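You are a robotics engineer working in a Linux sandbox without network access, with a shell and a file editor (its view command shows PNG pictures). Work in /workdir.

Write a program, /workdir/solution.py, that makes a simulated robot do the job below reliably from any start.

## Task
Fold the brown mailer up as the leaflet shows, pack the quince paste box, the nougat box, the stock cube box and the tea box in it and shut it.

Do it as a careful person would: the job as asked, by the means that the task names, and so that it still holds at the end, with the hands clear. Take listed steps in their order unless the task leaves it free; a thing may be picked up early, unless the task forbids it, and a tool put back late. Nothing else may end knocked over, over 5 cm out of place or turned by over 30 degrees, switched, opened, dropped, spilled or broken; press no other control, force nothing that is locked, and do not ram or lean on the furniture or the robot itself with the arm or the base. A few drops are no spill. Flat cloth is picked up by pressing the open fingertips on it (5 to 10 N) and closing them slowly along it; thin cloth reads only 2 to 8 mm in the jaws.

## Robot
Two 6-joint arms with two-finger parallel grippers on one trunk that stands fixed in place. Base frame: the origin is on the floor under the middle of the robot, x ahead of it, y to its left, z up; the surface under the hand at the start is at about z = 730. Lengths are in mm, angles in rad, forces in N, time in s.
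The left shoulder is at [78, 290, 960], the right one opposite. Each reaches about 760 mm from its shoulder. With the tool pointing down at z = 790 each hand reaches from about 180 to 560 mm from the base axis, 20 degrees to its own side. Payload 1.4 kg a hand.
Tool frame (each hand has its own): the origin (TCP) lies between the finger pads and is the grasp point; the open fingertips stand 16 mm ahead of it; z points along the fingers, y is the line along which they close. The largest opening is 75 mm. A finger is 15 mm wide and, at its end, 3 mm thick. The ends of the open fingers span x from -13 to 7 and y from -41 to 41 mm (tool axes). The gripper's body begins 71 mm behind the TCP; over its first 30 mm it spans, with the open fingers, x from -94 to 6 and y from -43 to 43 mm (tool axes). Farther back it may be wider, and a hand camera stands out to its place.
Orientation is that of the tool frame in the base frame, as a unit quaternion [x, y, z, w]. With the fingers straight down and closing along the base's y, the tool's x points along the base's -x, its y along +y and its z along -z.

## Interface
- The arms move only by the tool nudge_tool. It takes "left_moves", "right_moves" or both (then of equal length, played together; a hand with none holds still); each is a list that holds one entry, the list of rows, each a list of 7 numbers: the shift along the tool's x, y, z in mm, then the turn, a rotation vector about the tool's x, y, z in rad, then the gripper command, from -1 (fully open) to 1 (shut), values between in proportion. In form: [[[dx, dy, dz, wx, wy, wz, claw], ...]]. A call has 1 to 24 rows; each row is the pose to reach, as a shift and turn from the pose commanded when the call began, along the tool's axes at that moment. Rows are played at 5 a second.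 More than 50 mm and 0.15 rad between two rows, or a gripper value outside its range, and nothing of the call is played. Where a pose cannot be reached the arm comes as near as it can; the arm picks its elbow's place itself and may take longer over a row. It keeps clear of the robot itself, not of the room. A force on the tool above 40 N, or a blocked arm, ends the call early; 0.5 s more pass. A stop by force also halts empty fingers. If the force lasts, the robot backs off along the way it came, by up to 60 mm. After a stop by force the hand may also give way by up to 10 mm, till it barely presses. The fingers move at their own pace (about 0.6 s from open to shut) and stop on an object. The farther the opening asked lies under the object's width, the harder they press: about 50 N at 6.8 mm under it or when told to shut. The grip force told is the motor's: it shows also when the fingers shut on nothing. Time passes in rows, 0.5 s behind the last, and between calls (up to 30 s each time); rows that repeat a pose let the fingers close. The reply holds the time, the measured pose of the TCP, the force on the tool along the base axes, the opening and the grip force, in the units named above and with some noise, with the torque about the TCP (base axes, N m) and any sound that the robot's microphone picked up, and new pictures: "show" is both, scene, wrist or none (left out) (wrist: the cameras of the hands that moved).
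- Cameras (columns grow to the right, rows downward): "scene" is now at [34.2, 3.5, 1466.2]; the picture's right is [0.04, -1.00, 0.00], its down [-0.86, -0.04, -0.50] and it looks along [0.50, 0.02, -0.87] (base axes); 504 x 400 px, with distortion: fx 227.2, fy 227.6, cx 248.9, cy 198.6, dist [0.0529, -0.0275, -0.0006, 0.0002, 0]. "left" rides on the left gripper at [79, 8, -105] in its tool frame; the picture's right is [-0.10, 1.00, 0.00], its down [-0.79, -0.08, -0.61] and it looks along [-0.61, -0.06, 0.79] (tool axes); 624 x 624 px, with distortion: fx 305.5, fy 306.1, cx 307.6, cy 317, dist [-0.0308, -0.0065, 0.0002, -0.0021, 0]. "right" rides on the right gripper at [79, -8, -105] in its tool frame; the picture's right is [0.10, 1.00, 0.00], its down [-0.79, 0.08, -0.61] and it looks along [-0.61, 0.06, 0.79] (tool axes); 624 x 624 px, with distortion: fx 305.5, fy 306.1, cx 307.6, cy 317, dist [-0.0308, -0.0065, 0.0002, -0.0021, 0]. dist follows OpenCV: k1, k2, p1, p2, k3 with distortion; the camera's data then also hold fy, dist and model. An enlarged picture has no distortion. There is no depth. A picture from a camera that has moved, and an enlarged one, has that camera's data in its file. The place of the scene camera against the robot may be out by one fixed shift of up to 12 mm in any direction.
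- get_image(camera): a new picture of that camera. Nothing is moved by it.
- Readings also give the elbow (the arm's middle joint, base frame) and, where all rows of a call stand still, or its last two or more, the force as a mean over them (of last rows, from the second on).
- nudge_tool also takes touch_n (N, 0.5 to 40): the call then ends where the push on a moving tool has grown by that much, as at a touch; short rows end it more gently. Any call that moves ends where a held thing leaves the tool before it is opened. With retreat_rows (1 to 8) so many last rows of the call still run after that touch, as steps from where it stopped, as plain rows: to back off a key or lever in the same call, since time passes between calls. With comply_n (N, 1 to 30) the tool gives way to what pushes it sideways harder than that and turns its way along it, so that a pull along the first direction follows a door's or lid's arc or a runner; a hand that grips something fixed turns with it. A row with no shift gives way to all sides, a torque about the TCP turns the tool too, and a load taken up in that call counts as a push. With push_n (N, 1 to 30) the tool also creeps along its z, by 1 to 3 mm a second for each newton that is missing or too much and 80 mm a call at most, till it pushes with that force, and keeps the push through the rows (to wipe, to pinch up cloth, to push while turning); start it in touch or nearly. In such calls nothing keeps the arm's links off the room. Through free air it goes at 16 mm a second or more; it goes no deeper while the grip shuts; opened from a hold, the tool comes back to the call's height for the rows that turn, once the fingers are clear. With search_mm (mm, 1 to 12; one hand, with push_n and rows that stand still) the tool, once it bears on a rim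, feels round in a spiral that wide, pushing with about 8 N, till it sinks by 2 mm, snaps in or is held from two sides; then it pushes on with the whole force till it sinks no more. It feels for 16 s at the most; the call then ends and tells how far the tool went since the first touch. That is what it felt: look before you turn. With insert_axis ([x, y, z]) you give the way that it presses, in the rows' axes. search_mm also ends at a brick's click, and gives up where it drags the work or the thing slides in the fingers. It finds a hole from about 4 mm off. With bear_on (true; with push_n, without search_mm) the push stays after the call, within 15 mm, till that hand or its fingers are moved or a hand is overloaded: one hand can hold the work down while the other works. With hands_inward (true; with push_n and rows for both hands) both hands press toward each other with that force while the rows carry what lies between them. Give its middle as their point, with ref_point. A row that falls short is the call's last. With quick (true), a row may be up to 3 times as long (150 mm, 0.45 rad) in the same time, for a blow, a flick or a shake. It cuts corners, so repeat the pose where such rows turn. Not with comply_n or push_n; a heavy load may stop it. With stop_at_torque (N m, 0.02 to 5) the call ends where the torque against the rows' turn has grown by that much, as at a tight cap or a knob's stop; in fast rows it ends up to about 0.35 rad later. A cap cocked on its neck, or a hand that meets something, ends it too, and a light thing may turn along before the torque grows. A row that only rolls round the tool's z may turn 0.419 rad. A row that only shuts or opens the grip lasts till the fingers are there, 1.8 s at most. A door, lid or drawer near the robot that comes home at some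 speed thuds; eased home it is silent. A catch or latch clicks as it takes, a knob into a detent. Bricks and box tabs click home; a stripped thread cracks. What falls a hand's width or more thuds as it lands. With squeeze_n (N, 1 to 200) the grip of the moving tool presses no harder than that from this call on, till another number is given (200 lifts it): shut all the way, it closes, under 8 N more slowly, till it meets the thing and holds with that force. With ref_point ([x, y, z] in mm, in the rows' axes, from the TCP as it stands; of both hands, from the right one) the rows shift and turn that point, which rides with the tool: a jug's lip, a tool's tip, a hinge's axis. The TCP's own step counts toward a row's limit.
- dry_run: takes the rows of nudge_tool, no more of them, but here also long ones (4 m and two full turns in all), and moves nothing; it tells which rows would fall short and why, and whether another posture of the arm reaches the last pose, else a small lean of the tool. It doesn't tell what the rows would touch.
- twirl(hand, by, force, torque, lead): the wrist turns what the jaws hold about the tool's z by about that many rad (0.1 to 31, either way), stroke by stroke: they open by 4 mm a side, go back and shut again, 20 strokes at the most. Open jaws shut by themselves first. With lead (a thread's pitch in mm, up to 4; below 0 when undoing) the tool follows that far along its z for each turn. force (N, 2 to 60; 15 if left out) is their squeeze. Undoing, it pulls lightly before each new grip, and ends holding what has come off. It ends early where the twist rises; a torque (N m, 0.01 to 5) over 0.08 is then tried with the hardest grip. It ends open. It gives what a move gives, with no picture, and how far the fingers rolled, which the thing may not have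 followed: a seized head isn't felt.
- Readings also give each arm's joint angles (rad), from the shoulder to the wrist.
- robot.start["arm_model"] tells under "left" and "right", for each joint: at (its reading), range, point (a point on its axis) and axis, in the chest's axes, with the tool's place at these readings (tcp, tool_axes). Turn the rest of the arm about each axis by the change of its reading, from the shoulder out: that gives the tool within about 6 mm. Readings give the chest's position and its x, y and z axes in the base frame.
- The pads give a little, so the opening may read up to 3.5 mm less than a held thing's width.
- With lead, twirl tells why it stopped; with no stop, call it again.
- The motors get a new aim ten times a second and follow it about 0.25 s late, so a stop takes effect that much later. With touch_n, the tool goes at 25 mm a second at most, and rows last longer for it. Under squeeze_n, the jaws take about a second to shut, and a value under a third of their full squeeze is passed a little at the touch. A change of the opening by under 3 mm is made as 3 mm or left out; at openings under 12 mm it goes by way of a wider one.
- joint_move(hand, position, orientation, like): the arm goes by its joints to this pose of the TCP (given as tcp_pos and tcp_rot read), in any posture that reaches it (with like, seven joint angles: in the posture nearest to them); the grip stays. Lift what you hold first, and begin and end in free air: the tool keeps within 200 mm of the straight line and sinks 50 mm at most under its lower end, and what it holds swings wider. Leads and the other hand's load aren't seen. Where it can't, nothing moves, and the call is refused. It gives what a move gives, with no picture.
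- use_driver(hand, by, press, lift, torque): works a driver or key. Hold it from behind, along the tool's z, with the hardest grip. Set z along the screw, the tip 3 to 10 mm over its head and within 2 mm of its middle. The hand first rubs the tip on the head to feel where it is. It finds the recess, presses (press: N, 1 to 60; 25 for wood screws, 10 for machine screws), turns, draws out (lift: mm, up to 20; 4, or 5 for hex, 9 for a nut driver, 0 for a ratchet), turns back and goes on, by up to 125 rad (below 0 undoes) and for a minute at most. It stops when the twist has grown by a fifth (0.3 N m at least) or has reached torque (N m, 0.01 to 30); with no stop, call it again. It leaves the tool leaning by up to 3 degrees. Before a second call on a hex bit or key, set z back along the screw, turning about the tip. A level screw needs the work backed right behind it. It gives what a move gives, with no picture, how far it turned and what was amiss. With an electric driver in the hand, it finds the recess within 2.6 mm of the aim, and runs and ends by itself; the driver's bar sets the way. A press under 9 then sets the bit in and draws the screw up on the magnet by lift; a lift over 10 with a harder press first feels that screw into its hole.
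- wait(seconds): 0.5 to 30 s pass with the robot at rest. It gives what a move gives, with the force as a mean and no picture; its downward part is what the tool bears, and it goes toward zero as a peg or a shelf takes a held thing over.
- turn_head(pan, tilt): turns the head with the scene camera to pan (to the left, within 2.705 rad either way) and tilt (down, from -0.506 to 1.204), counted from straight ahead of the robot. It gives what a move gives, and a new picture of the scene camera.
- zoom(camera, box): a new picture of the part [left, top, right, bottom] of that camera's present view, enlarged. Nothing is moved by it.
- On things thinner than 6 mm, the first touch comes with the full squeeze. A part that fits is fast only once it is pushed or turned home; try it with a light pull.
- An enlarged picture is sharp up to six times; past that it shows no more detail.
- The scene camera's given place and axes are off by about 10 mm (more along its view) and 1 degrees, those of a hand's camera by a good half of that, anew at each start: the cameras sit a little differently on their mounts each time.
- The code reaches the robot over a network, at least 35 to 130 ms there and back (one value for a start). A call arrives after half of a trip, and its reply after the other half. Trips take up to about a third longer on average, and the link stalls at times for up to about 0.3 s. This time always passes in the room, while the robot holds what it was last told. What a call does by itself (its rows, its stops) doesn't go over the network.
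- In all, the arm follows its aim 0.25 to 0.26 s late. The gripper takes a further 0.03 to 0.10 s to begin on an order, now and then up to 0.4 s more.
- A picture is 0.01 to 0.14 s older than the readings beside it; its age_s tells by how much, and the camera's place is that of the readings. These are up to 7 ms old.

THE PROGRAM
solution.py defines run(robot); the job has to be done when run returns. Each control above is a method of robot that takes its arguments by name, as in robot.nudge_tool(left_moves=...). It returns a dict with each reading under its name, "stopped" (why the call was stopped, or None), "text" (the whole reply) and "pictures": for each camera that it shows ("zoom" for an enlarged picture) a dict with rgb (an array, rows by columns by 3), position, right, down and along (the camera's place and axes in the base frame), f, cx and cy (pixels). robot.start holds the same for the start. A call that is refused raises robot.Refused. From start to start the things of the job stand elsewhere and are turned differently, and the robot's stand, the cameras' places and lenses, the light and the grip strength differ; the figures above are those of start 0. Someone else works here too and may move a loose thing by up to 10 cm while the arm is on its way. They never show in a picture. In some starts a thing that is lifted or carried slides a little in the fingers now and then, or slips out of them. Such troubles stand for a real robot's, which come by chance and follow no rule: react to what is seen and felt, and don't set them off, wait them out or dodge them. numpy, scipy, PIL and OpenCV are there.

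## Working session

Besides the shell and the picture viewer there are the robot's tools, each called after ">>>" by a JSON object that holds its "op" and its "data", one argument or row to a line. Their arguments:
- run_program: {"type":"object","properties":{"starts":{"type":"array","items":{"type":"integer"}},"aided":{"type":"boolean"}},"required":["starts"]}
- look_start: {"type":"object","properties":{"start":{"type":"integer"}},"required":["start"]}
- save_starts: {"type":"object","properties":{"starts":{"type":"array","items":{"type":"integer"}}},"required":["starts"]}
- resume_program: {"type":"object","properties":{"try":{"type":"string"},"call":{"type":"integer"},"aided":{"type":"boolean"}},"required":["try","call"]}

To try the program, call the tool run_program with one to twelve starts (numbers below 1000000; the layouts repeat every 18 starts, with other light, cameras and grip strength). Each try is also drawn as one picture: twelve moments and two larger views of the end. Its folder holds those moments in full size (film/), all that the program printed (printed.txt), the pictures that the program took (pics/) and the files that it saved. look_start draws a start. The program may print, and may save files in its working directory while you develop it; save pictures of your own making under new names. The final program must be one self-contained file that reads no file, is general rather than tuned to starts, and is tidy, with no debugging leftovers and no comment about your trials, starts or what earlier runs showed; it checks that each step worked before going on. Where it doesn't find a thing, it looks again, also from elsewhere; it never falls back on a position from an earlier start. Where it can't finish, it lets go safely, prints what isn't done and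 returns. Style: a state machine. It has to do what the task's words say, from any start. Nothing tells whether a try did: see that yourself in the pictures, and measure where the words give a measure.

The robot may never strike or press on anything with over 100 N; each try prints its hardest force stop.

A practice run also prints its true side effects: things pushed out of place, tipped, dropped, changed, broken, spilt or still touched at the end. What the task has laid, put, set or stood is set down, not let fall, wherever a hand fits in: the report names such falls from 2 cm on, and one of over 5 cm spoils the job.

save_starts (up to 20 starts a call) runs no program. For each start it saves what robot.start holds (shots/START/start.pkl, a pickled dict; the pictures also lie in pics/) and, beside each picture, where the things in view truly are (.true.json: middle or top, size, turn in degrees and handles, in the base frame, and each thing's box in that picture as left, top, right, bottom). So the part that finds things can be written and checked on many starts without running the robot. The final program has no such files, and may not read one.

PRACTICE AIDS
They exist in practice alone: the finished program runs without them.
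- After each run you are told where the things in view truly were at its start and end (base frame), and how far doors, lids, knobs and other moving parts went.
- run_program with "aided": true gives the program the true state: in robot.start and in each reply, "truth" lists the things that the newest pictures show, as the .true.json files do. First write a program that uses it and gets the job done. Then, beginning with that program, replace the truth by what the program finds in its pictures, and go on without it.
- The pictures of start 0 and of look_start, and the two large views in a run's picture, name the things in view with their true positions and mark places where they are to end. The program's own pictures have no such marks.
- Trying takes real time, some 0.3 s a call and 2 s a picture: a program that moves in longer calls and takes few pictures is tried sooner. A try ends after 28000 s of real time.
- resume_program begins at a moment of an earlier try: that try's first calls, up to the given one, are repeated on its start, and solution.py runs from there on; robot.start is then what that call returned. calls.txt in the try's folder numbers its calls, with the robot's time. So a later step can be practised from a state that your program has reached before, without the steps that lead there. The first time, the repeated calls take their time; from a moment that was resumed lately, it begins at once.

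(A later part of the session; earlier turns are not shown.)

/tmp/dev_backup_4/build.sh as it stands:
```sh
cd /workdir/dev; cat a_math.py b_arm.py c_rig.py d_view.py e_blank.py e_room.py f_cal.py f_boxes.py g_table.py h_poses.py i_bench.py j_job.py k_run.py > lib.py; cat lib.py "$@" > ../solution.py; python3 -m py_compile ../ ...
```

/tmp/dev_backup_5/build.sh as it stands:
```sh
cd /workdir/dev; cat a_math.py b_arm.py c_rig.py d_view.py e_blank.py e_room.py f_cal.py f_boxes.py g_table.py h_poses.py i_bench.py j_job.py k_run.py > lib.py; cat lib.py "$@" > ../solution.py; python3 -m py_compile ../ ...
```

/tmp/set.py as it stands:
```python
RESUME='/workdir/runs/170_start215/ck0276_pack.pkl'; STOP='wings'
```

```bash
cd /workdir/dev; cat h_poses.py; which black autopep8 yapf flake8 pyflakes; python3 -c "import pyflakes" 2>&1; awk 'length>120' lib.py | wc -l;  awk 'length>130' lib.py | wc -l; awk 'length>140' lib.py | wc -l
```

```text
# ---------------------------------------------------------------- tool poses on the mailer
# All are in the mailer's axes u, v, w and for work from its right side; angles are in degrees.

U = np.array([1.0, 0.0, 0.0])
TIP = (0, 0, 16)
SLACK = (0, 0, 0)


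def touching(R, point, place):
    """The tool pose with orientation R that puts this point of the tool at the place."""
    return pose(R, np.array(place, float) - R @ np.array(point, float))


def tilted(azimuth, tilt, roll=0.0):
    """The tool pointing down, tilted toward the azimuth and then rolled about its own z."""
    return rot(np.array([sind(azimuth), -cosd(azimuth), 0]) * math.radians(tilt)) @ DOWN @ rot([0, 0, math.radians(roll)])


def facing(d, lean):
    """The tool pointing against the direction d, its tail and its camera leaning to the right."""
    return axes(-d * cosd(lean) - U * sind(lean), x=U)


def from_side(pitch, yaw):
    """The tool coming from the right, pitched down, its tail swung toward the front by yaw, its camera in front."""
    return axes(np.array([-cosd(pitch), 0, -sind(pitch)]), x=np.array([0, -1.0, 0])) @ rot([0, -math.radians(yaw), 0])


def slope(angle):
    """The direction that rises toward the front by this angle."""
    return np.array([0, -cosd(angle), sind(angle)])


def swung(angle, r, off):
    """A point r along a flap that is folded by the angle and off behind it: how far out and how far in it lies."""
    return r * cosd(angle) + off * sind(angle), r * sind(angle) - off * cosd(angle)


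def slot_key(v, lean, flip, du=0.0, w=-0.4):
    """One fingertip in a slot of the base."""
    R = axes(np.array([lean * sind(9), 0, -cosd(9)]), x=np.array([0, -flip, 0.0]))
    return touching(R, (0, -np.sign(R[2, 1]) * 8.4, 16), (91.7 + du, v, w))


def back_pin(w):
    """The shut fingertips over the flat back wall."""
    return touching(facing(slope(138), 0), TIP, (25, 75, w))


def front_edge(v, w):
    """One fingertip against the edge of the flat front wall."""
    R = facing(slope(80), 0)
    return touching(R, (0, -np.sign(R[2, 1]) * 25, 16), (35, v, w))


def front_grip(angle, u, r=24, tilt=0):
    """The front wall pinched r from its crease; the angles of the wall and the base count from the table."""
    return touching(facing(slope(angle), 27), TIP, np.array([u, 56.5, 0]) + 113 * slope(tilt) + r * slope(angle))


def front_load(angle, force, moment=0, r=24):
    """The load at the pinch that brings this force and this folding moment to the front crease."""
    return np.r_[force, np.cross(-r * slope(angle), force) - moment * U]


def base_load(tilt, inward, lifting):
    """The force along the tilted base, toward the back crease, and across it."""
    return lifting * slope(tilt + 90) - inward * slope(tilt)


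def prop_pose(angle, off=-6.5):
    """The shut fingertips on the inside of the back ear, to bend it backward: low down, or the wall would give instead."""
    out, inward = swung(angle, 44, off)
    R = from_side(37, np.interp(-angle, (60, 140), (0, -25)))
    return touching(R, (0, 0, 14), (95 + out, 60 - inward, np.interp(-angle, (0, 14, 50, 100), (7, 5, 5, 12))))


def ear_pose(end, wall, angle, off=6.5):
    """The shut fingertips on the outside of an ear of the back wall (end 1) or the front wall (end -1)."""
    out, inward = swung(angle, np.interp(angle, (-30, 20), (44, 38)), off)
    if end > 0:
        R = from_side(np.interp(angle, (-60, 0), (40, 44)), np.interp(angle, (0, 150), (2, 35)))
    else:
        R = from_side(np.interp(angle, (0, 90), (50, 70)), np.interp(angle, (0, 150), (10, 25)))
    return touching(R, (0, 0, 14), (95 + out, end * (56.5 + 24 * cosd(wall) - inward * sind(wall)), 24 * sind(wall) + inward * cosd(wall)))


def ear_push(end, wall, angle):
    return np.array([-sind(angle), -end * cosd(angle) * sind(wall), cosd(angle) * cosd(wall)])


def inner_finger(R, opening):
    """The tip of that finger which is nearer to the middle of the mailer, or the upper one."""
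    return 0, -np.sign(R[0, 1]) * (opening / 2 + 1.5), 15


def side_pose(outer, inner, opening=0):
    """One fingertip behind the inner wall; the angles of the outer and the inner wall count from flat."""
    out, up = swung(inner, np.interp(outer, (20, 70), (30, 16)), 3.5)
    u = 98.2 + 57.2 * cosd(outer) + 6.8 * cosd((outer + inner) / 2) + out
    w = 57.2 * sind(outer) + 6.8 * sind((outer + inner) / 2) + up
    R = from_side(np.clip(inner - 40, 35, 90), np.interp(inner, (0, 120), (10, 27)))
    return touching(R, inner_finger(R, opening), (u, -12, w))


def side_push(inner):
    return np.array([-sind(inner), 0, cosd(inner)])


def side_lever(outer, lean, off=0):
    """The lower one of the open fingertips behind the outer wall, the other one leaning clear of its top."""
    R = from_side(outer - lean, 27)
    out, up = swung(outer, 46, 3 + off)
    return touching(R, np.multiply(inner_finger(R, 38), (1, -1, 1)), (98.2 + out, -12, up))


def side_fork(opening, w, tilt=0):
    """The fingers astride the side wall, the outer one against its top; tilted, the inner one leads at its foot."""
    return touching(from_side(90 + tilt, 27 - 0.7 * tilt), TIP, (100.5 - opening / 2 + (57 - w) * sind(tilt), -12, w))


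def side_top(u, w):
    """The shut fingertips over the double wall."""
    return touching(from_side(90, 27), TIP, (u, 0, w))


def wing_pinch(angle, r=24):
    """A wing of the upright lid between the fingertips."""
    R = rot([0, 0, -math.radians(angle)]) @ axes(np.array([-cosd(35), 0, -sind(35)]), x=-UP)
    return touching(R, TIP, (87.1 + r * cosd(angle), 56.5 - r * sind(angle), 113 + 0.4 * (r - 24)))


def wing_pose(angle, opening=50, off=3.5, give=0.0, r=36):
    """The front fingertip behind a wing of the upright lid, the other one behind the lid."""
    R = rot([0, 0, -math.radians(3)]) @ axes(np.array([-cosd(25), 0, -sind(25)]), x=-UP)
    out, inward = swung(angle, r, off)
    return touching(R, (0, -np.sign(R[1, 1]) * (opening / 2 + 1.5), 15), (87.1 + out, 56.5 - give - inward, 115))


def wing_push(angle):
    return np.array([-sind(angle), -cosd(angle), 0])


def on_lid(lid, back, off=HALF):
    """A point of the lid, so far back from the tuck's crease and off its middle plane; at angle 0 it is upright."""
    return np.array([0, 56.5, 57.3]) + (109.5 - back) * slope(90 - lid) + off * slope(180 - lid)


def on_tuck(lid, tuck, r, off=HALF):
    """A point of the tuck, r from its crease and off its middle plane."""
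    return on_lid(lid, 0, 0) + r * slope(90 - lid - tuck) + off * slope(180 - lid - tuck)


def tuck_pinch(tuck, r=29):
    lid = -tuck / 22
    u = 5 + (r - 29) * math.tan(math.radians(27))
    return touching(facing(slope(90 - lid - tuck), 27), TIP, on_tuck(lid, tuck, r, 0) + u * U)


def tuck_load(tuck, moment, down, backward=0.0):
    return np.r_[0, backward, -down, np.cross(-29 * slope(90 - tuck), -down * UP) + moment * U]


def spanning(near, far):
    """The pose that puts the fingertips on these two points, and its opening."""
    y = unit(far - near)
    return touching(facing(np.array([0, -y[2], y[1]]), 33), (4, 0, 16), (near + far) / 2), np.linalg.norm(far - near)


def springing(angle, peak):
    """The share of its full moment with which a crease pushes back at this angle, once it was folded to the peak."""
    return np.clip((angle - 0.57 * peak + 6) / (0.43 * peak + 6), 0, 1)


def corner_load(lid, tuck, near, far, on_near, on_far):
    """The load of two fingertips that press on the tuck and on the lid with these forces."""
    near_push, far_push = -on_near * slope(180 - lid - tuck), -on_far * slope(180 - lid)
    return np.r_[near_push + far_push, np.cross((near - far) / 2, near_push - far_push)]


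def corner_press(lid, tuck, r, clear=0, off=0):
    """Pose, opening and load with one fingertip on the tuck and the other level with it, behind the lid or clear of it."""
    near, back = on_tuck(lid, tuck, r, HALF + off), min(66, -r * cosd(lid + tuck) / cosd(lid))
    far = on_lid(lid, back)
    far += (0, (far[2] - near[2]) * math.tan(math.radians(lid)) + clear, near[2] - far[2])
    on_near = 220 / r * springing(tuck, 86)
    on_far = 0 if clear else max(0, min(240, 17 * lid) - on_near * (r + 109.5 * cosd(tuck))) / (109.5 - back)
    load = corner_load(lid, tuck, near, far, on_near, on_far)
    if clear:
        far[1] = max(far[1], near[1] + 46)
    return *spanning(near, far), load


def corner_cradle(lid, tuck, share=1.0, clear=0, rest=0):
    """Pose, opening and load with a fingertip on the tuck, with a share of the force that folds it, and one that bends the lid."""
    moment = 230 * np.clip((lid - rest) / max(13.5, 0.7 * rest), 0, 1)
    back = min(40, -34 * cosd(lid + tuck) / cosd(lid))
    near, far, on_near = on_tuck(lid, tuck, 34), on_lid(lid, back, HALF + clear), 210 / 34 * share
    on_far = max(0, moment - on_near * (34 + 109.5 * cosd(tuck))) / (109.5 - back)
    return *spanning(near, far), corner_load(lid, tuck, near, far, on_near, on_far)


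def back_stop(v, w):
    """The shut fingertips behind the upright back wall."""
    return touching(facing(slope(103), 48), TIP, (6, v, w))


def lid_press(lid, pitch):
    """One fingertip on the lid, the other one swung round it by pitch."""
    far = on_lid(lid, 40)
    return spanning(far - 55 * slope(90 + pitch), far)[0]


LID_VIEW = touching(facing(UP, 42), TIP, (140, -10, 165))


def box_grasp(name, tilt, depth=14):
    """In the box's axes: the fingers across the box, the tail and the camera leaning toward -x by tilt."""
    R = rot([0, -math.radians(tilt), 0]) @ DOWN
    return touching(R, TIP, (4 * sind(tilt), 0, BOXES[name][2] / 2 - depth + 6 * abs(sind(tilt))))
Traceback (most recent call last):
  File "<string>", line 1, in <module>
    import pyflakes
ModuleNotFoundError: No module named 'pyflakes'
94
29
5which: no black in (/usr/local/sbin:/usr/local/bin:/usr/sbin:/usr/bin:/sbin:/bin)
which: no autopep8 in (/usr/local/sbin:/usr/local/bin:/usr/sbin:/usr/bin:/sbin:/bin)
which: no yapf in (/usr/local/sbin:/usr/local/bin:/usr/sbin:/usr/bin:/sbin:/bin)
which: no flake8 in (/usr/local/sbin:/usr/local/bin:/usr/sbin:/usr/bin:/sbin:/bin)
which: no pyflakes in (/usr/local/sbin:/usr/local/bin:/usr/sbin:/usr/bin:/sbin:/bin)
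```

```bash
cd /workdir/dev; echo "WATCH=()" > /tmp/set.py; sh build.sh z_dev.py /tmp/set.py; cat sm.py
```

```text
"""one line per run: states reached, troubles, final angles"""
import sys,glob,re
for r in sys.argv[1:]:
    for d in sorted(glob.glob(f'/workdir/runs/{r}*')):
        L=open(d+'/log.txt').read().split('\n')
        st=[l.split()[1]+':'+l.split()[3] for l in L if l.startswith('== ')]
        cnt={}
        for s in st: cnt.setdefault(s.split(':')[0],[]).append(s.split(':')[1])
        print(d.split('/')[-1],' '.join(k+':'+','.join(v) for k,v in cnt.items() if k not in('survey','lay_out')))
        for l in L:
            if l.startswith('!!') or 'FAIL' in l or ' END' in l or 'thud' in l or ('stopped' in l and 'held thing' not in l) or 'out of reach' in l: print('    ',l[:210])
```

>>> {"op": "run_program", "data": {
  "starts": [229,220,221,222,223,224],
  "aided": true
}}

```text
start 229: the program ran to its end; ended at 816 s after 387 calls; force stops 0; side effects: none; picture: runs/179_start229/film.png
truly, at the start (base frame, mm): brown mailer middle [465.0, -16.0, 731.0], turned -112.0 degrees; quince paste box middle [579.0, 317.0, 739.0], turned 170.0 degrees; brown mailer inside top [468.0, -18.0, 733.0], turned -112.0 degrees; nougat box middle [416.0, -356.0, 739.0], turned -152.0 degrees; stock cube box middle [425.0, 274.0, 739.0], turned -119.0 degrees; tea box middle [673.0, -393.0, 739.0], turned -164.0 degrees; brown mailer front wall middle [386.0, 15.0, 731.0], turned to 0.0 degrees (shut 90.0, open 0.0); brown mailer left front ear middle [431.0, 126.0, 731.0], turned to -0.0 degrees (shut 90.0, open 0.0); brown mailer right front ear middle [343.0, -97.0, 731.0], turned to -0.0 degrees (shut 90.0, open 0.0); brown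 mailer left outer wall middle [511.0, 102.0, 731.0], turned to -0.0 degrees (shut 90.0, open 0.0); brown mailer left wall top middle [523.0, 131.0, 731.0], turned to 0.0 degrees (shut 90.0, open 0.0); brown mailer right outer wall middle [418.0, -134.0, 731.0], turned to -0.0 degrees (shut 90.0, open 0.0); brown mailer left inner wall middle [535.0, 161.0, 731.0], turned to 0.0 degrees (shut 90.0, open 0.0); brown mailer right inner wall middle [394.0, -193.0, 731.0], turned to 0.0 degrees (shut 90.0, open 0.0); brown mailer right wall top middle [406.0, -164.0, 731.0], turned to 0.0 degrees (shut 90.0, open 0.0); brown mailer back wall middle [544.0, -48.0, 731.0], turned to -0.0 degrees (shut 90.0, open 0.0)
truly, at the end (base frame, mm): brown mailer middle [414.0, -5.0, 731.0], turned -91.0 degrees; stock cube box middle [443.0, -12.0, 761.0], turned 89.0 degrees; brown mailer right wall top middle [412.0, -100.0, 788.0], turned to 93.5 degrees (shut 90.0, open 0.0); brown mailer right front ear middle [380.0, -99.0, 759.0], turned to 89.5 degrees (shut 90.0, open 0.0); brown mailer left wall top middle [416.0, 90.0, 788.0], turned to 91.9 degrees (shut 90.0, open 0.0); brown mailer right outer wall middle [412.0, -103.0, 760.0], turned to 89.5 degrees (shut 90.0, open 0.0); brown mailer left front ear middle [384.0, 91.0, 759.0], turned to 89.5 degrees (shut 90.0, open 0.0); brown mailer right inner wall middle [412.0, -96.0, 760.0], turned to 85.7 degrees (shut 90.0, open 0.0); brown mailer left outer wall middle [416.0, 94.0, 760.0], turned to 89.5 degrees (shut 90.0, open 0.0); brown mailer right lid wing middle [412.0, -92.0, 765.0], turned to 89.5 degrees (shut 90.0, open 0.0)
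truly, parts that move: brown mailer front wall turns from 90 (shut) to 0 (open) degrees: 0 at the start, -3.2 to 121.3 on the way, 89.1 at the end; brown mailer left front ear turns from 90 (shut) to 0 (open) degrees: -0 at the start, -0 to 93.4 on the way, 89.5 at the end; brown mailer right front ear turns from 90 (shut) to 0 (open) degrees: -0 at the start, -0 to 91.3 on the way, 89.5 at the end; brown mailer left outer wall turns from 90 (shut) to 0 (open) degrees: -0 at the start, -2.1 to 90.5 on the way, 89.5 at the end; brown mailer left wall top turns from 90 (shut) to 0 (open) degrees: 0 at the start, 0 to 96.5 on the way, 91.9 at the end; brown mailer right outer wall turns from 90 (shut) to 0 (open) degrees: -0 at the start, -1.7 to 90.5 on the way, 89.5 at the end; brown mailer left inner wall turns from 90 (shut) to 0 (open) degrees: 0 at the start, 0 to 95.3 on the way, 87.3 at the end; brown mailer right inner wall turns from 90 (shut) to 0 (open) degrees: 0 at the start, -0.1 to 92 on the way, 85.7 at the end
The mailer is folded, packed and shut.

start 220: the program ran to its end; ended at 788 s after 375 calls; force stops 0; side effects: none; picture: runs/179_start220/film.png
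truly, at the start (base frame, mm): brown mailer middle [420.0, -18.0, 731.0], turned 135.0 degrees; quince paste box middle [510.0, 369.0, 739.0], turned 177.0 degrees; brown mailer inside top [417.0, -21.0, 733.0], turned 135.0 degrees; nougat box middle [420.0, -336.0, 739.0], turned 80.0 degrees; stock cube box middle [382.0, 404.0, 739.0], turned 110.0 degrees; tea box middle [584.0, -266.0, 739.0], turned -46.0 degrees; brown mailer lid middle [300.0, -137.0, 731.0], turned to -0.0 degrees (shut 90.0, open 0.0); brown mailer back wall middle [359.0, -78.0, 731.0], turned to -0.0 degrees (shut 90.0, open 0.0); brown mailer right lid wing middle [223.0, -61.0, 731.0], turned to 0.0 degrees (shut 90.0, open 0.0); brown mailer tuck flap middle [244.0, -193.0, 731.0], turned to -0.0 degrees (shut 90.0, open 0.0); brown mailer right front ear middle [394.0, 126.0, 731.0], turned to -0.0 degrees (shut 90.0, open 0.0); brown mailer left lid wing middle [376.0, -214.0, 731.0], turned to 0.0 degrees (shut 90.0, open 0.0); brown mailer right back ear middle [276.0, 8.0, 731.0], turned to 0.0 degrees (shut 90.0, open 0.0); brown mailer right inner wall middle [285.0, 117.0, 731.0], turned to 0.0 degrees (shut 90.0, open 0.0); brown mailer right wall top middle [307.0, 94.0, 731.0], turned to 0.0 degrees (shut 90.0, open 0.0); brown mailer left back ear middle [445.0, -162.0, 731.0], turned to 0.0 degrees (shut 90.0, open 0.0)
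truly, at the end (base frame, mm): brown mailer middle [399.0, -5.0, 731.0], turned -92.0 degrees; stock cube box middle [428.0, -10.0, 761.0], turned -92.0 degrees; brown mailer right wall top middle [395.0, -100.0, 788.0], turned to 92.2 degrees (shut 90.0, open 0.0); brown mailer right front ear middle [363.0, -99.0, 759.0], turned to 89.5 degrees (shut 90.0, open 0.0); brown mailer left wall top middle [402.0, 90.0, 788.0], turned to 91.7 degrees (shut 90.0, open 0.0); brown mailer right outer wall middle [395.0, -103.0, 760.0], turned to 89.5 degrees (shut 90.0, open 0.0); brown mailer left front ear middle [370.0, 91.0, 759.0], turned to 89.5 degrees (shut 90.0, open 0.0); brown mailer right inner wall middle [396.0, -96.0, 760.0], turned to 87.1 degrees (shut 90.0, open 0.0); brown mailer right lid wing middle [396.0, -92.0, 765.0], turned to 89.8 degrees (shut 90.0, open 0.0); brown mailer left outer wall middle [403.0, 94.0, 760.0], turned to 89.5 degrees (shut 90.0, open 0.0); brown mailer left inner wall middle [402.0, 86.0, 760.0], turned to 87.6 degrees (shut 90.0, open 0.0); brown mailer left lid wing middle [402.0, 82.0, 765.0], turned to 88.9 degrees (shut 90.0, open 0.0)
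truly, parts that move: brown mailer lid turns from 90 (shut) to 0 (open) degrees: -0 at the start, -1.6 to 91.1 on the way, 91.1 at the end; brown mailer back wall turns from 90 (shut) to 0 (open) degrees: -0 at the start, -0.1 to 139.1 on the way, 91.3 at the end; brown mailer right lid wing turns from 90 (shut) to 0 (open) degrees: 0 at the start, -2.8 to 161.8 on the way, 89.8 at the end; brown mailer tuck flap turns from 90 (shut) to 0 (open) degrees: -0 at the start, -0 to 136.5 on the way, 88.5 at the end; brown mailer right front ear turns from 90 (shut) to 0 (open) degrees: -0 at the start, -0 to 90.5 on the way, 89.5 at the end; brown mailer left lid wing turns from 90 (shut) to 0 (open) degrees: 0 at the start, -1.2 to 161.8 on the way, 88.9 at the end; brown mailer right back ear turns from 90 (shut) to 0 (open) degrees: 0 at the start, -96.8 to 159.1 on the way, 89.5 at the end; brown mailer right inner wall turns from 90 (shut) to 0 (open) degrees: 0 at the start, -0.1 to 98.8 on the way, 87.1 at the end
The mailer is folded, packed and shut.

start 221: the program ran to its end; ended at 784 s after 375 calls; force stops 0; side effects: none; picture: runs/179_start221/film.png
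truly, at the start (base frame, mm): brown mailer middle [449.0, 87.0, 731.0], turned -104.0 degrees; quince paste box middle [547.0, 339.0, 739.0], turned -42.0 degrees; brown mailer inside top [452.0, 86.0, 733.0], turned -104.0 degrees; nougat box middle [398.0, -339.0, 739.0], turned -148.0 degrees; stock cube box middle [327.0, 262.0, 739.0], turned -69.0 degrees; tea box middle [538.0, -157.0, 739.0], turned -119.0 degrees; brown mailer left front ear middle [396.0, 223.0, 731.0], turned to -0.0 degrees (shut 90.0, open 0.0); brown mailer left outer wall middle [479.0, 210.0, 731.0], turned to -0.0 degrees (shut 90.0, open 0.0); brown mailer left wall top middle [487.0, 241.0, 731.0], turned to 0.0 degrees (shut 90.0, open 0.0); brown mailer left inner wall middle [494.0, 271.0, 731.0], turned to 0.0 degrees (shut 90.0, open 0.0); brown mailer front wall middle [366.0, 107.0, 731.0], turned to 0.0 degrees (shut 90.0, open 0.0); brown mailer right front ear middle [338.0, -9.0, 731.0], turned to -0.0 degrees (shut 90.0, open 0.0); brown mailer left back ear middle [559.0, 183.0, 731.0], turned to 0.0 degrees (shut 90.0, open 0.0); brown mailer right inner wall middle [403.0, -98.0, 731.0], turned to 0.0 degrees (shut 90.0, open 0.0); brown mailer right wall top middle [410.0, -67.0, 731.0], turned to 0.0 degrees (shut 90.0, open 0.0); brown mailer right outer wall middle [418.0, -37.0, 731.0], turned to -0.0 degrees (shut 90.0, open 0.0)
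truly, at the end (base frame, mm): brown mailer middle [409.0, -1.0, 731.0], turned -92.0 degrees; stock cube box middle [438.0, -9.0, 761.0], turned 88.0 degrees; brown mailer right wall top middle [407.0, -96.0, 788.0], turned to 92.5 degrees (shut 90.0, open 0.0); brown mailer right front ear middle [375.0, -95.0, 759.0], turned to 89.5 degrees (shut 90.0, open 0.0); brown mailer right outer wall middle [406.0, -100.0, 760.0], turned to 89.5 degrees (shut 90.0, open 0.0); brown mailer left wall top middle [412.0, 94.0, 788.0], turned to 91.8 degrees (shut 90.0, open 0.0); brown mailer left front ear middle [380.0, 95.0, 759.0], turned to 89.5 degrees (shut 90.0, open 0.0); brown mailer right inner wall middle [407.0, -92.0, 760.0], turned to 86.8 degrees (shut 90.0, open 0.0); brown mailer right lid wing middle [407.0, -88.0, 765.0], turned to 89.7 degrees (shut 90.0, open 0.0); brown mailer left outer wall middle [412.0, 97.0, 760.0], turned to 89.5 degrees (shut 90.0, open 0.0)
truly, parts that move: brown mailer left front ear turns from 90 (shut) to 0 (open) degrees: -0 at the start, -0 to 93.5 on the way, 89.5 at the end; brown mailer left outer wall turns from 90 (shut) to 0 (open) degrees: -0 at the start, -1.9 to 90.6 on the way, 89.5 at the end; brown mailer left wall top turns from 90 (shut) to 0 (open) degrees: 0 at the start, 0 to 97.4 on the way, 91.8 at the end; brown mailer left inner wall turns from 90 (shut) to 0 (open) degrees: 0 at the start, 0 to 98.9 on the way, 87.4 at the end; brown mailer front wall turns from 90 (shut) to 0 (open) degrees: 0 at the start, -2.1 to 121.1 on the way, 89.1 at the end; brown mailer right front ear turns from 90 (shut) to 0 (open) degrees: -0 at the start, -0 to 90.5 on the way, 89.5 at the end; brown mailer left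 back ear turns from 90 (shut) to 0 (open) degrees: 0 at the start, 0 to 91.7 on the way, 89.5 at the end; brown mailer right inner wall turns from 90 (shut) to 0 (open) degrees: 0 at the start, -0.6 to 102.4 on the way, 86.8 at the end
The mailer is folded, packed and shut.

start 222: the program ran to its end; ended at 757 s after 365 calls; force stops 0; side effects: none; picture: runs/179_start222/film.png
truly, at the start (base frame, mm): brown mailer middle [396.0, -54.0, 731.0], turned -60.0 degrees; quince paste box middle [379.0, 304.0, 739.0], turned 24.0 degrees; brown mailer inside top [399.0, -52.0, 733.0], turned -60.0 degrees; nougat box middle [272.0, -411.0, 739.0], turned -127.0 degrees; stock cube box middle [447.0, 176.0, 739.0], turned 44.0 degrees; tea box middle [555.0, -279.0, 739.0], turned -140.0 degrees; brown mailer left wall top middle [317.0, 84.0, 731.0], turned to 0.0 degrees (shut 90.0, open 0.0); brown mailer left inner wall middle [302.0, 111.0, 731.0], turned to 0.0 degrees (shut 90.0, open 0.0); brown mailer left outer wall middle [333.0, 56.0, 731.0], turned to -0.0 degrees (shut 90.0, open 0.0); brown mailer left back ear middle [409.0, 91.0, 731.0], turned to 0.0 degrees (shut 90.0, open 0.0); brown mailer left front ear middle [264.0, 8.0, 731.0], turned to -0.0 degrees (shut 90.0, open 0.0); brown mailer left lid wing middle [490.0, 124.0, 731.0], turned to 0.0 degrees (shut 90.0, open 0.0); brown mailer back wall middle [470.0, -12.0, 731.0], turned to -0.0 degrees (shut 90.0, open 0.0); brown mailer front wall middle [322.0, -96.0, 731.0], turned to 0.0 degrees (shut 90.0, open 0.0); brown mailer right front ear middle [383.0, -200.0, 731.0], turned to -0.0 degrees (shut 90.0, open 0.0); brown mailer lid middle [542.0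, 30.0, 731.0], turned to -0.0 degrees (shut 90.0, open 0.0)
truly, at the end (base frame, mm): brown mailer middle [397.0, -4.0, 731.0], turned -92.0 degrees; stock cube box middle [425.0, -14.0, 761.0], turned -92.0 degrees; brown mailer right wall top middle [393.0, -100.0, 788.0], turned to 91.6 degrees (shut 90.0, open 0.0); brown mailer left wall top middle [400.0, 91.0, 788.0], turned to 92.5 degrees (shut 90.0, open 0.0); brown mailer right front ear middle [361.0, -98.0, 759.0], turned to 89.5 degrees (shut 90.0, open 0.0); brown mailer left front ear middle [368.0, 92.0, 759.0], turned to 89.5 degrees (shut 90.0, open 0.0); brown mailer right outer wall middle [393.0, -103.0, 760.0], turned to 89.5 degrees (shut 90.0, open 0.0); brown mailer left outer wall middle [400.0, 94.0, 760.0], turned to 89.5 degrees (shut 90.0, open 0.0); brown mailer right inner wall middle [394.0, -96.0, 760.0], turned to 87.7 degrees (shut 90.0, open 0.0); brown mailer right lid wing middle [394.0, -92.0, 765.0], turned to 88.9 degrees (shut 90.0, open 0.0); brown mailer left inner wall middle [400.0, 87.0, 760.0], turned to 86.8 degrees (shut 90.0, open 0.0); brown mailer left lid wing middle [400.0, 83.0, 765.0], turned to 88.9 degrees (shut 90.0, open 0.0)
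truly, parts that move: brown mailer left wall top turns from 90 (shut) to 0 (open) degrees: 0 at the start, 0 to 98.3 on the way, 92.5 at the end; brown mailer left inner wall turns from 90 (shut) to 0 (open) degrees: 0 at the start, 0 to 97.6 on the way, 86.8 at the end; brown mailer left outer wall turns from 90 (shut) to 0 (open) degrees: -0 at the start, -7.8 to 90.5 on the way, 89.5 at the end; brown mailer left back ear turns from 90 (shut) to 0 (open) degrees: 0 at the start, -94.2 to 163.5 on the way, 89.5 at the end; brown mailer left front ear turns from 90 (shut) to 0 (open) degrees: -0 at the start, -0 to 90.5 on the way, 89.5 at the end; brown mailer left lid wing turns from 90 (shut) to 0 (open) degrees: 0 at the start, -2.4 to 162.5 on the way, 88.9 at the end; brown mailer back wall turns from 90 (shut) to 0 (open) degrees: -0 at the start, -0 to 138.4 on the way, 91.3 at the end; brown mailer front wall turns from 90 (shut) to 0 (open) degrees: 0 at the start, -2.4 to 120.9 on the way, 89.1 at the end
The mailer is folded, packed and shut.

start 223: the program ran to its end; ended at 774 s after 369 calls; force stops 0; side effects: none; picture: runs/179_start223/film.png
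truly, at the start (base frame, mm): brown mailer middle [301.0, 64.0, 731.0], turned -81.0 degrees; quince paste box middle [429.0, 278.0, 739.0], turned 59.0 degrees; brown mailer inside top [305.0, 64.0, 733.0], turned -81.0 degrees; nougat box middle [249.0, -258.0, 739.0], turned -63.0 degrees; stock cube box middle [259.0, 338.0, 739.0], turned -106.0 degrees; tea box middle [422.0, -253.0, 739.0], turned -63.0 degrees; brown mailer left outer wall middle [281.0, 189.0, 731.0], turned to -0.0 degrees (shut 90.0, open 0.0); brown mailer left wall top middle [276.0, 221.0, 731.0], turned to 0.0 degrees (shut 90.0, open 0.0); brown mailer left back ear middle [365.0, 195.0, 731.0], turned to 0.0 degrees (shut 90.0, open 0.0); brown mailer left inner wall middle [271.0, 252.0, 731.0], turned to 0.0 degrees (shut 90.0, open 0.0); brown mailer left front ear middle [200.0, 169.0, 731.0], turned to -0.0 degrees (shut 90.0, open 0.0); brown mailer right front ear middle [238.0, -68.0, 731.0], turned to -0.0 degrees (shut 90.0, open 0.0); brown mailer right wall top middle [326.0, -93.0, 731.0], turned to 0.0 degrees (shut 90.0, open 0.0); brown mailer right outer wall middle [321.0, -62.0, 731.0], turned to -0.0 degrees (shut 90.0, open 0.0); brown mailer back wall middle [385.0, 77.0, 731.0], turned to -0.0 degrees (shut 90.0, open 0.0); brown mailer right inner wall middle [331.0, -124.0, 731.0], turned to 0.0 degrees (shut 90.0, open 0.0)
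truly, at the end (base frame, mm): brown mailer middle [406.0, 4.0, 731.0], turned -92.0 degrees; stock cube box middle [435.0, -5.0, 761.0], turned 88.0 degrees; brown mailer left wall top middle [409.0, 99.0, 788.0], turned to 92.4 degrees (shut 90.0, open 0.0); brown mailer right wall top middle [403.0, -91.0, 788.0], turned to 91.5 degrees (shut 90.0, open 0.0); brown mailer left front ear middle [377.0, 100.0, 759.0], turned to 89.5 degrees (shut 90.0, open 0.0); brown mailer right front ear middle [371.0, -90.0, 759.0], turned to 89.5 degrees (shut 90.0, open 0.0); brown mailer left outer wall middle [409.0, 102.0, 760.0], turned to 89.5 degrees (shut 90.0, open 0.0); brown mailer right outer wall middle [403.0, -95.0, 760.0], turned to 89.5 degrees (shut 90.0, open 0.0); brown mailer left inner wall middle [409.0, 95.0, 760.0], turned to 86.9 degrees (shut 90.0, open 0.0); brown mailer left lid wing middle [409.0, 91.0, 765.0], turned to 89.5 degrees (shut 90.0, open 0.0); brown mailer right inner wall middle [403.0, -88.0, 760.0], turned to 87.8 degrees (shut 90.0, open 0.0); brown mailer right lid wing middle [404.0, -84.0, 765.0], turned to 88.9 degrees (shut 90.0, open 0.0)
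truly, parts that move: brown mailer left outer wall turns from 90 (shut) to 0 (open) degrees: -0 at the start, -4.5 to 90.5 on the way, 89.5 at the end; brown mailer left wall top turns from 90 (shut) to 0 (open) degrees: 0 at the start, -1.4 to 98.6 on the way, 92.4 at the end; brown mailer left back ear turns from 90 (shut) to 0 (open) degrees: 0 at the start, -96.9 to 163.4 on the way, 89.5 at the end; brown mailer left inner wall turns from 90 (shut) to 0 (open) degrees: 0 at the start, -0.4 to 98.8 on the way, 86.9 at the end; brown mailer left front ear turns from 90 (shut) to 0 (open) degrees: -0 at the start, -0 to 91.3 on the way, 89.5 at the end; brown mailer right front ear turns from 90 (shut) to 0 (open) degrees: -0 at the start, -0 to 90.6 on the way, 89.5 at the end; brown mailer right wall top turns from 90 (shut) to 0 (open) degrees: 0 at the start, 0 to 92.7 on the way, 91.5 at the end; brown mailer right outer wall turns from 90 (shut) to 0 (open) degrees: -0 at the start, -2.1 to 90.5 on the way, 89.5 at the end
The mailer is folded, packed and shut.

start 224: the program ran to its end; ended at 814 s after 376 calls; force stops 0; side effects: none; picture: runs/179_start224/film.png
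truly, at the start (base frame, mm): brown mailer middle [343.0, 15.0, 731.0], turned 160.0 degrees; quince paste box middle [537.0, 214.0, 739.0], turned 7.0 degrees; brown mailer inside top [341.0, 11.0, 733.0], turned 160.0 degrees; nougat box middle [352.0, -368.0, 739.0], turned 57.0 degrees; stock cube box middle [282.0, 264.0, 739.0], turned 3.0 degrees; tea box middle [530.0, -375.0, 739.0], turned -95.0 degrees; brown mailer front wall middle [372.0, 94.0, 731.0], turned to 0.0 degrees (shut 90.0, open 0.0); brown mailer right front ear middle [259.0, 134.0, 731.0], turned to -0.0 degrees (shut 90.0, open 0.0); brown mailer left front ear middle [484.0, 52.0, 731.0], turned to -0.0 degrees (shut 90.0, open 0.0); brown mailer right outer wall middle [223.0, 58.0, 731.0], turned to -0.0 degrees (shut 90.0, open 0.0); brown mailer right wall top middle [194.0, 69.0, 731.0], turned to -0.0 degrees (shut 90.0, open 0.0); brown mailer lid middle [285.0, -143.0, 731.0], turned to -0.0 degrees (shut 90.0, open 0.0); brown mailer left outer wall middle [462.0, -29.0, 731.0], turned to -0.0 degrees (shut 90.0, open 0.0); brown mailer right inner wall middle [164.0, 80.0, 731.0], turned to -0.0 degrees (shut 90.0, open 0.0); brown mailer tuck flap middle [257.0, -218.0, 731.0], turned to -0.0 degrees (shut 90.0, open 0.0); brown mailer back wall middle [313.0, -65.0, 731.0], turned to -0.0 degrees (shut 90.0, open 0.0)
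truly, at the end (base frame, mm): brown mailer middle [405.0, -4.0, 731.0], turned -91.0 degrees; stock cube box middle [434.0, -8.0, 761.0], turned -91.0 degrees; brown mailer right wall top middle [402.0, -99.0, 788.0], turned to 92.1 degrees (shut 90.0, open 0.0); brown mailer right front ear middle [370.0, -98.0, 759.0], turned to 89.5 degrees (shut 90.0, open 0.0); brown mailer right outer wall middle [402.0, -103.0, 760.0], turned to 89.5 degrees (shut 90.0, open 0.0); brown mailer left wall top middle [407.0, 91.0, 788.0], turned to 91.8 degrees (shut 90.0, open 0.0); brown mailer right inner wall middle [402.0, -95.0, 760.0], turned to 87.2 degrees (shut 90.0, open 0.0); brown mailer right lid wing middle [403.0, -91.0, 765.0], turned to 90.7 degrees (shut 90.0, open 0.0); brown mailer left front ear middle [375.0, 92.0, 759.0], turned to 89.5 degrees (shut 90.0, open 0.0); brown mailer left outer wall middle [407.0, 94.0, 760.0], turned to 89.5 degrees (shut 90.0, open 0.0); brown mailer left inner wall middle [407.0, 87.0, 760.0], turned to 87.5 degrees (shut 90.0, open 0.0)
truly, parts that move: brown mailer front wall turns from 90 (shut) to 0 (open) degrees: 0 at the start, -2.1 to 121.4 on the way, 89.1 at the end; brown mailer right front ear turns from 90 (shut) to 0 (open) degrees: -0 at the start, -0 to 90.3 on the way, 89.5 at the end; brown mailer left front ear turns from 90 (shut) to 0 (open) degrees: -0 at the start, -0 to 93.4 on the way, 89.5 at the end; brown mailer right outer wall turns from 90 (shut) to 0 (open) degrees: -0 at the start, -6.2 to 90.4 on the way, 89.5 at the end; brown mailer right wall top turns from 90 (shut) to 0 (open) degrees: -0 at the start, -0.6 to 98.5 on the way, 92.1 at the end; brown mailer lid turns from 90 (shut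) to 0 (open) degrees: -0 at the start, -1.5 to 91.1 on the way, 91.1 at the end; brown mailer left outer wall turns from 90 (shut) to 0 (open) degrees: -0 at the start, -2.1 to 90.6 on the way, 89.5 at the end; brown mailer right inner wall turns from 90 (shut) to 0 (open) degrees: -0 at the start, -0.4 to 91.9 on the way, 87.2 at the end
The mailer is folded, packed and shut.
```

```bash
cd /workdir/dev; python3 sm.py 179 | grep -v "^179" | cut -c1-170; sh build.sh; cp lib.py /tmp/before.py; for f in a_math b_arm c_rig d_view e_blank e_room f_cal f_boxes g_table h_poses i_bench; do awk -v f=$f 'length>120 {print f":"FNR": "$0}' $f.py; done
```

```text
     [375] END [399.0, -5.0, 731.0] -92.0 0 Lfe=90 Linner=88 Louter=90 Ltop=92 Rbe=90 Rfe=90 Rinner=87 Router=90 Rtop=92 Rwing=90
     [375] END [409.0, -1.0, 731.0] -92.0 0 Lfe=90 Louter=90 Ltop=92 Rbe=90 Rfe=90 Rinner=87 Router=90 Rtop=92 Rwing=90
     [365] END [397.0, -4.0, 731.0] -92.0 0 Lfe=90 Linner=87 Louter=90 Ltop=92 Lwing=89 Rbe=90 Rfe=90 Rinner=88 Router=90 Rtop=92 Rwing=89
     [369] END [406.0, 4.0, 731.0] -92.0 0 Lfe=90 Linner=87 Louter=90 Ltop=92 Lwing=90 Rfe=90 Rinner=88 Router=90 Rtop=92 Rwing=89
     [376] END [405.0, -4.0, 731.0] -91.0 0 Lfe=90 Linner=88 Louter=90 Ltop=92 Rbe=90 Rfe=90 Rinner=87 Router=90 Rtop=92 Rwing=91
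     [387] END [414.0, -5.0, 731.0] -91.0 0 Lfe=90 Louter=90 Ltop=92 Rfe=90 Rinner=86 Router=90 Rtop=94 Rwing=90
b_arm:141:         finger = [(0, 1, 12, 5), (-6, 3, 0, 10), (-14, 6, -18, 14), (-10, 12, -45, 17), (-45, 12, -45, 17), (-78, 13, -56, 16)]
b_arm:148:         rest += [(*carry(L[3], knuckle + (-40, 0, -10)), 38)] + [(*(wrist + (elbow - wrist) * t), 48) for t in (0.25, 0.5, 0.75)]
c_rig:61:             last = np.r_[self.opening if opening is None else opening, self.force if force is None else self.frame.load(force)]
c_rig:105:             self.reply = self.listen(self.robot.nudge_tool(**moves, **options, show=show if show and not rows else "none"))
c_rig:112:             row, costs = re.search(r"row (\d+)", why), {"out of reach": 3} if carrying else {"out of reach": 2, "held thing": 1, "force": 4}
c_rig:119:             nearest = np.argmin([max(gap(sent[hand], aim)[0] for hand, (aim, _) in row.items()) for row in played[:int(row.group(1))]])
c_rig:158:         """Commands the poses last read: rows count from the pose commanded, which is not told at the start or after a stop."""
c_rig:162:                                                   orientation=self.reply[hand + "_tcp_rot"], like=self.reply[hand + "_joint angles"]))
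e_blank:46:     poses, base = {}, shifted(base, -113 * sind(min(angles.get("base", 0), 0)) * UP)      # tipped forward, it rests on its front
e_blank:61:             found += [(k, *a + t * (1.5 + (i + 0.5) / count * (length - 3)), w, *t, 0) for i in range(count) for w in (HALF, -HALF)]
e_blank:169:     """The exact pose of the mailer near this one, with the angles of the loose panels, and the share of its rim seen."""
e_blank:173:         found = {name: np.clip(angles.get(name, 0) + d, *limits.get(name, (-180, 180))) for name, d in zip(loose, x[3:])}
e_blank:176:     x, _, share = fit_rim(view, lambda x: (view.camera, panel_poses(*state(x))), np.r_[30, 30, 0.2, [10] * len(loose)], reaches)
e_room:32:     return np.concatenate([carry(T, [(u, v, 0) for u, v in PANELS[name][3]]) for name, T in panel_poses(base, angles).items()])
f_cal:12:     x, _, share = fit_rim(view, lambda x: (view.camera @ twist(x[:6]), panel_poses(moved(base, x[6:]), {})), spread, (16, 10, 6, 4, 3, 3))
f_cal:24:         _, labels, stats, _ = cv2.connectedComponentsWithStats((window < dark + 0.35 * (np.median(window) - dark)).astype("u1"))
f_cal:37:         parts = [rim_misses(v, arm.tool(v.joints) @ arm.lens, v.poses, v.rim) * 6 / math.sqrt(len(v.rim[0])) for v in used]
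f_boxes:5: BOXES = {"quince paste box": (80, 52, 19), "tea box": (72, 54, 19), "nougat box": (110, 36, 18), "stock cube box": (74, 50, 18)}
f_boxes:17:     """The middle of the upper face of a box that may lie anyhow, from two pictures taken side by side above it, or None."""
f_boxes:18:     x, y, masks = near[0] + np.arange(-110, 110.0), near[1] + np.arange(-110, 110.0), [view.likeness(name) for view in views]
f_boxes:23:         match, (i, j) = (a * b).sum() / (np.linalg.norm(a) * np.linalg.norm(b) + 1), np.nonzero(plans[0] * plans[1] > 0.5)
f_boxes:38:     hull = np.concatenate([c for c in outlines if cv2.contourArea(c) > 0.2 * max(map(cv2.contourArea, outlines))] or outlines)
f_boxes:49:     fits = [least_squares(misses, [*(hull.min(0) + hull.max(0)) / 2, yaw, 1.5], loss="cauchy", x_scale=(1, 1, 0.03, 1), max_nfev=30,
f_boxes:50:                           bounds=([-np.inf] * 3 + [-1.5], [np.inf] * 3 + [4])) for yaw in np.radians(np.arange(0, 180, 30))]
f_boxes:60:     points = [(x, y, 0) for x in np.linspace(9 - length / 2, length / 2 - 9, 5) for y in np.linspace(9 - width / 2, width / 2 - 9, 3)]
g_table:31:         bright = (plan > level + 0.22) & (things == 0) & (x > 450)[:, None] & (y < self.left - 40) & (y > self.right + 40)
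h_poses:18:     return rot(np.array([sind(azimuth), -cosd(azimuth), 0]) * math.radians(tilt)) @ DOWN @ rot([0, 0, math.radians(roll)])
h_poses:74:     """The shut fingertips on the inside of the back ear, to bend it backward: low down, or the wall would give instead."""
h_poses:87:     return touching(R, (0, 0, 14), (95 + out, end * (56.5 + 24 * cosd(wall) - inward * sind(wall)), 24 * sind(wall) + inward * cosd(wall)))
h_poses:184:     """Pose, opening and load with one fingertip on the tuck and the other level with it, behind the lid or clear of it."""
h_poses:197:     """Pose, opening and load with a fingertip on the tuck, with a share of the force that folds it, and one that bends the lid."""
i_bench:8: LOW_WAYS = (((-90, 230, 15, 0), (-70, 190, 15, 0)),                 # by stages round the lid, for a hand that carries a box
i_bench:24:         self.boxes, self.packed = {}, {}            # poses of the boxes on the table, and of those in the mailer in its axes
i_bench:42:             found = max(found, fit_mailer(view, self.base, {**self.angles, "back": min(back, 89)}, loose), key=lambda fit: fit[2])
i_bench:45:             rough = spot_mailer(view, self.base, self.angles) if self.angles else spot_blank(self.rig.look(TABLE_TOP))[0]
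i_bench:89:         """A pose in which the hand's camera looks down on a point, from a little aside and as steeply as the lid allows."""
i_bench:91:         for short, height, azimuth, tilt in itertools.product((0, 25, 50, 80), (320, 360, 280), (120, 90, 150), (20, 35, 5)):
i_bench:144:             if miss > 1 or q[2] < BENT or arm.body_room(q, opening) < 22 + spare or self.table.before_leaflet(balls, balls[:, 3]) < 5:
i_bench:158:                 known[key] = max(min(25, *[room - 3 + 25 * np.abs(q - at).max() for at, room in ends]) - self.room(arm, q, wide)
i_bench:170:                           key=lambda p: (np.abs(np.diff(p, axis=0)) * (2, 2, 2, 1, 1, 0.5)).max(1).sum() + 0.05 * len(p))
i_bench:200:         """Takes a hand out of whatever it was doing and parks it; a box that it still holds goes back to where it lay."""
i_bench:228:         """A track on which the holding hand keeps the front wall at this angle and presses the base down, or lifts it."""
i_bench:234:         """Pinches the front wall, above the boxes if there are any: on the hand's own side, or from a side at a given u."""
i_bench:253:         """Takes the mailer by the pinched front wall through these poses; the track has it lifted by so much already."""
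i_bench:316:                 T = touching(tilted(math.degrees(math.atan2(y, x)) + swing, tilt, roll), TIP, top + UP * 5 * abs(sind(tilt)))
i_bench:325:         track = self.reach(hand, shifted(start, UP * above), 0).line(shifted(start, UP * 8), step=8).line(start, step=3).press(-5 * UP)
i_bench:326:         self.rig.play(track.line(shifted(start, way), step=6).hold(2).press(SLACK).line(shifted(start, way + UP * above)))
i_bench:337:         self.rig.play(self.rig.track(hand).line(first, step=12).hold(1).line(*others, tool, step=4).hold(2), carrying=True)
```

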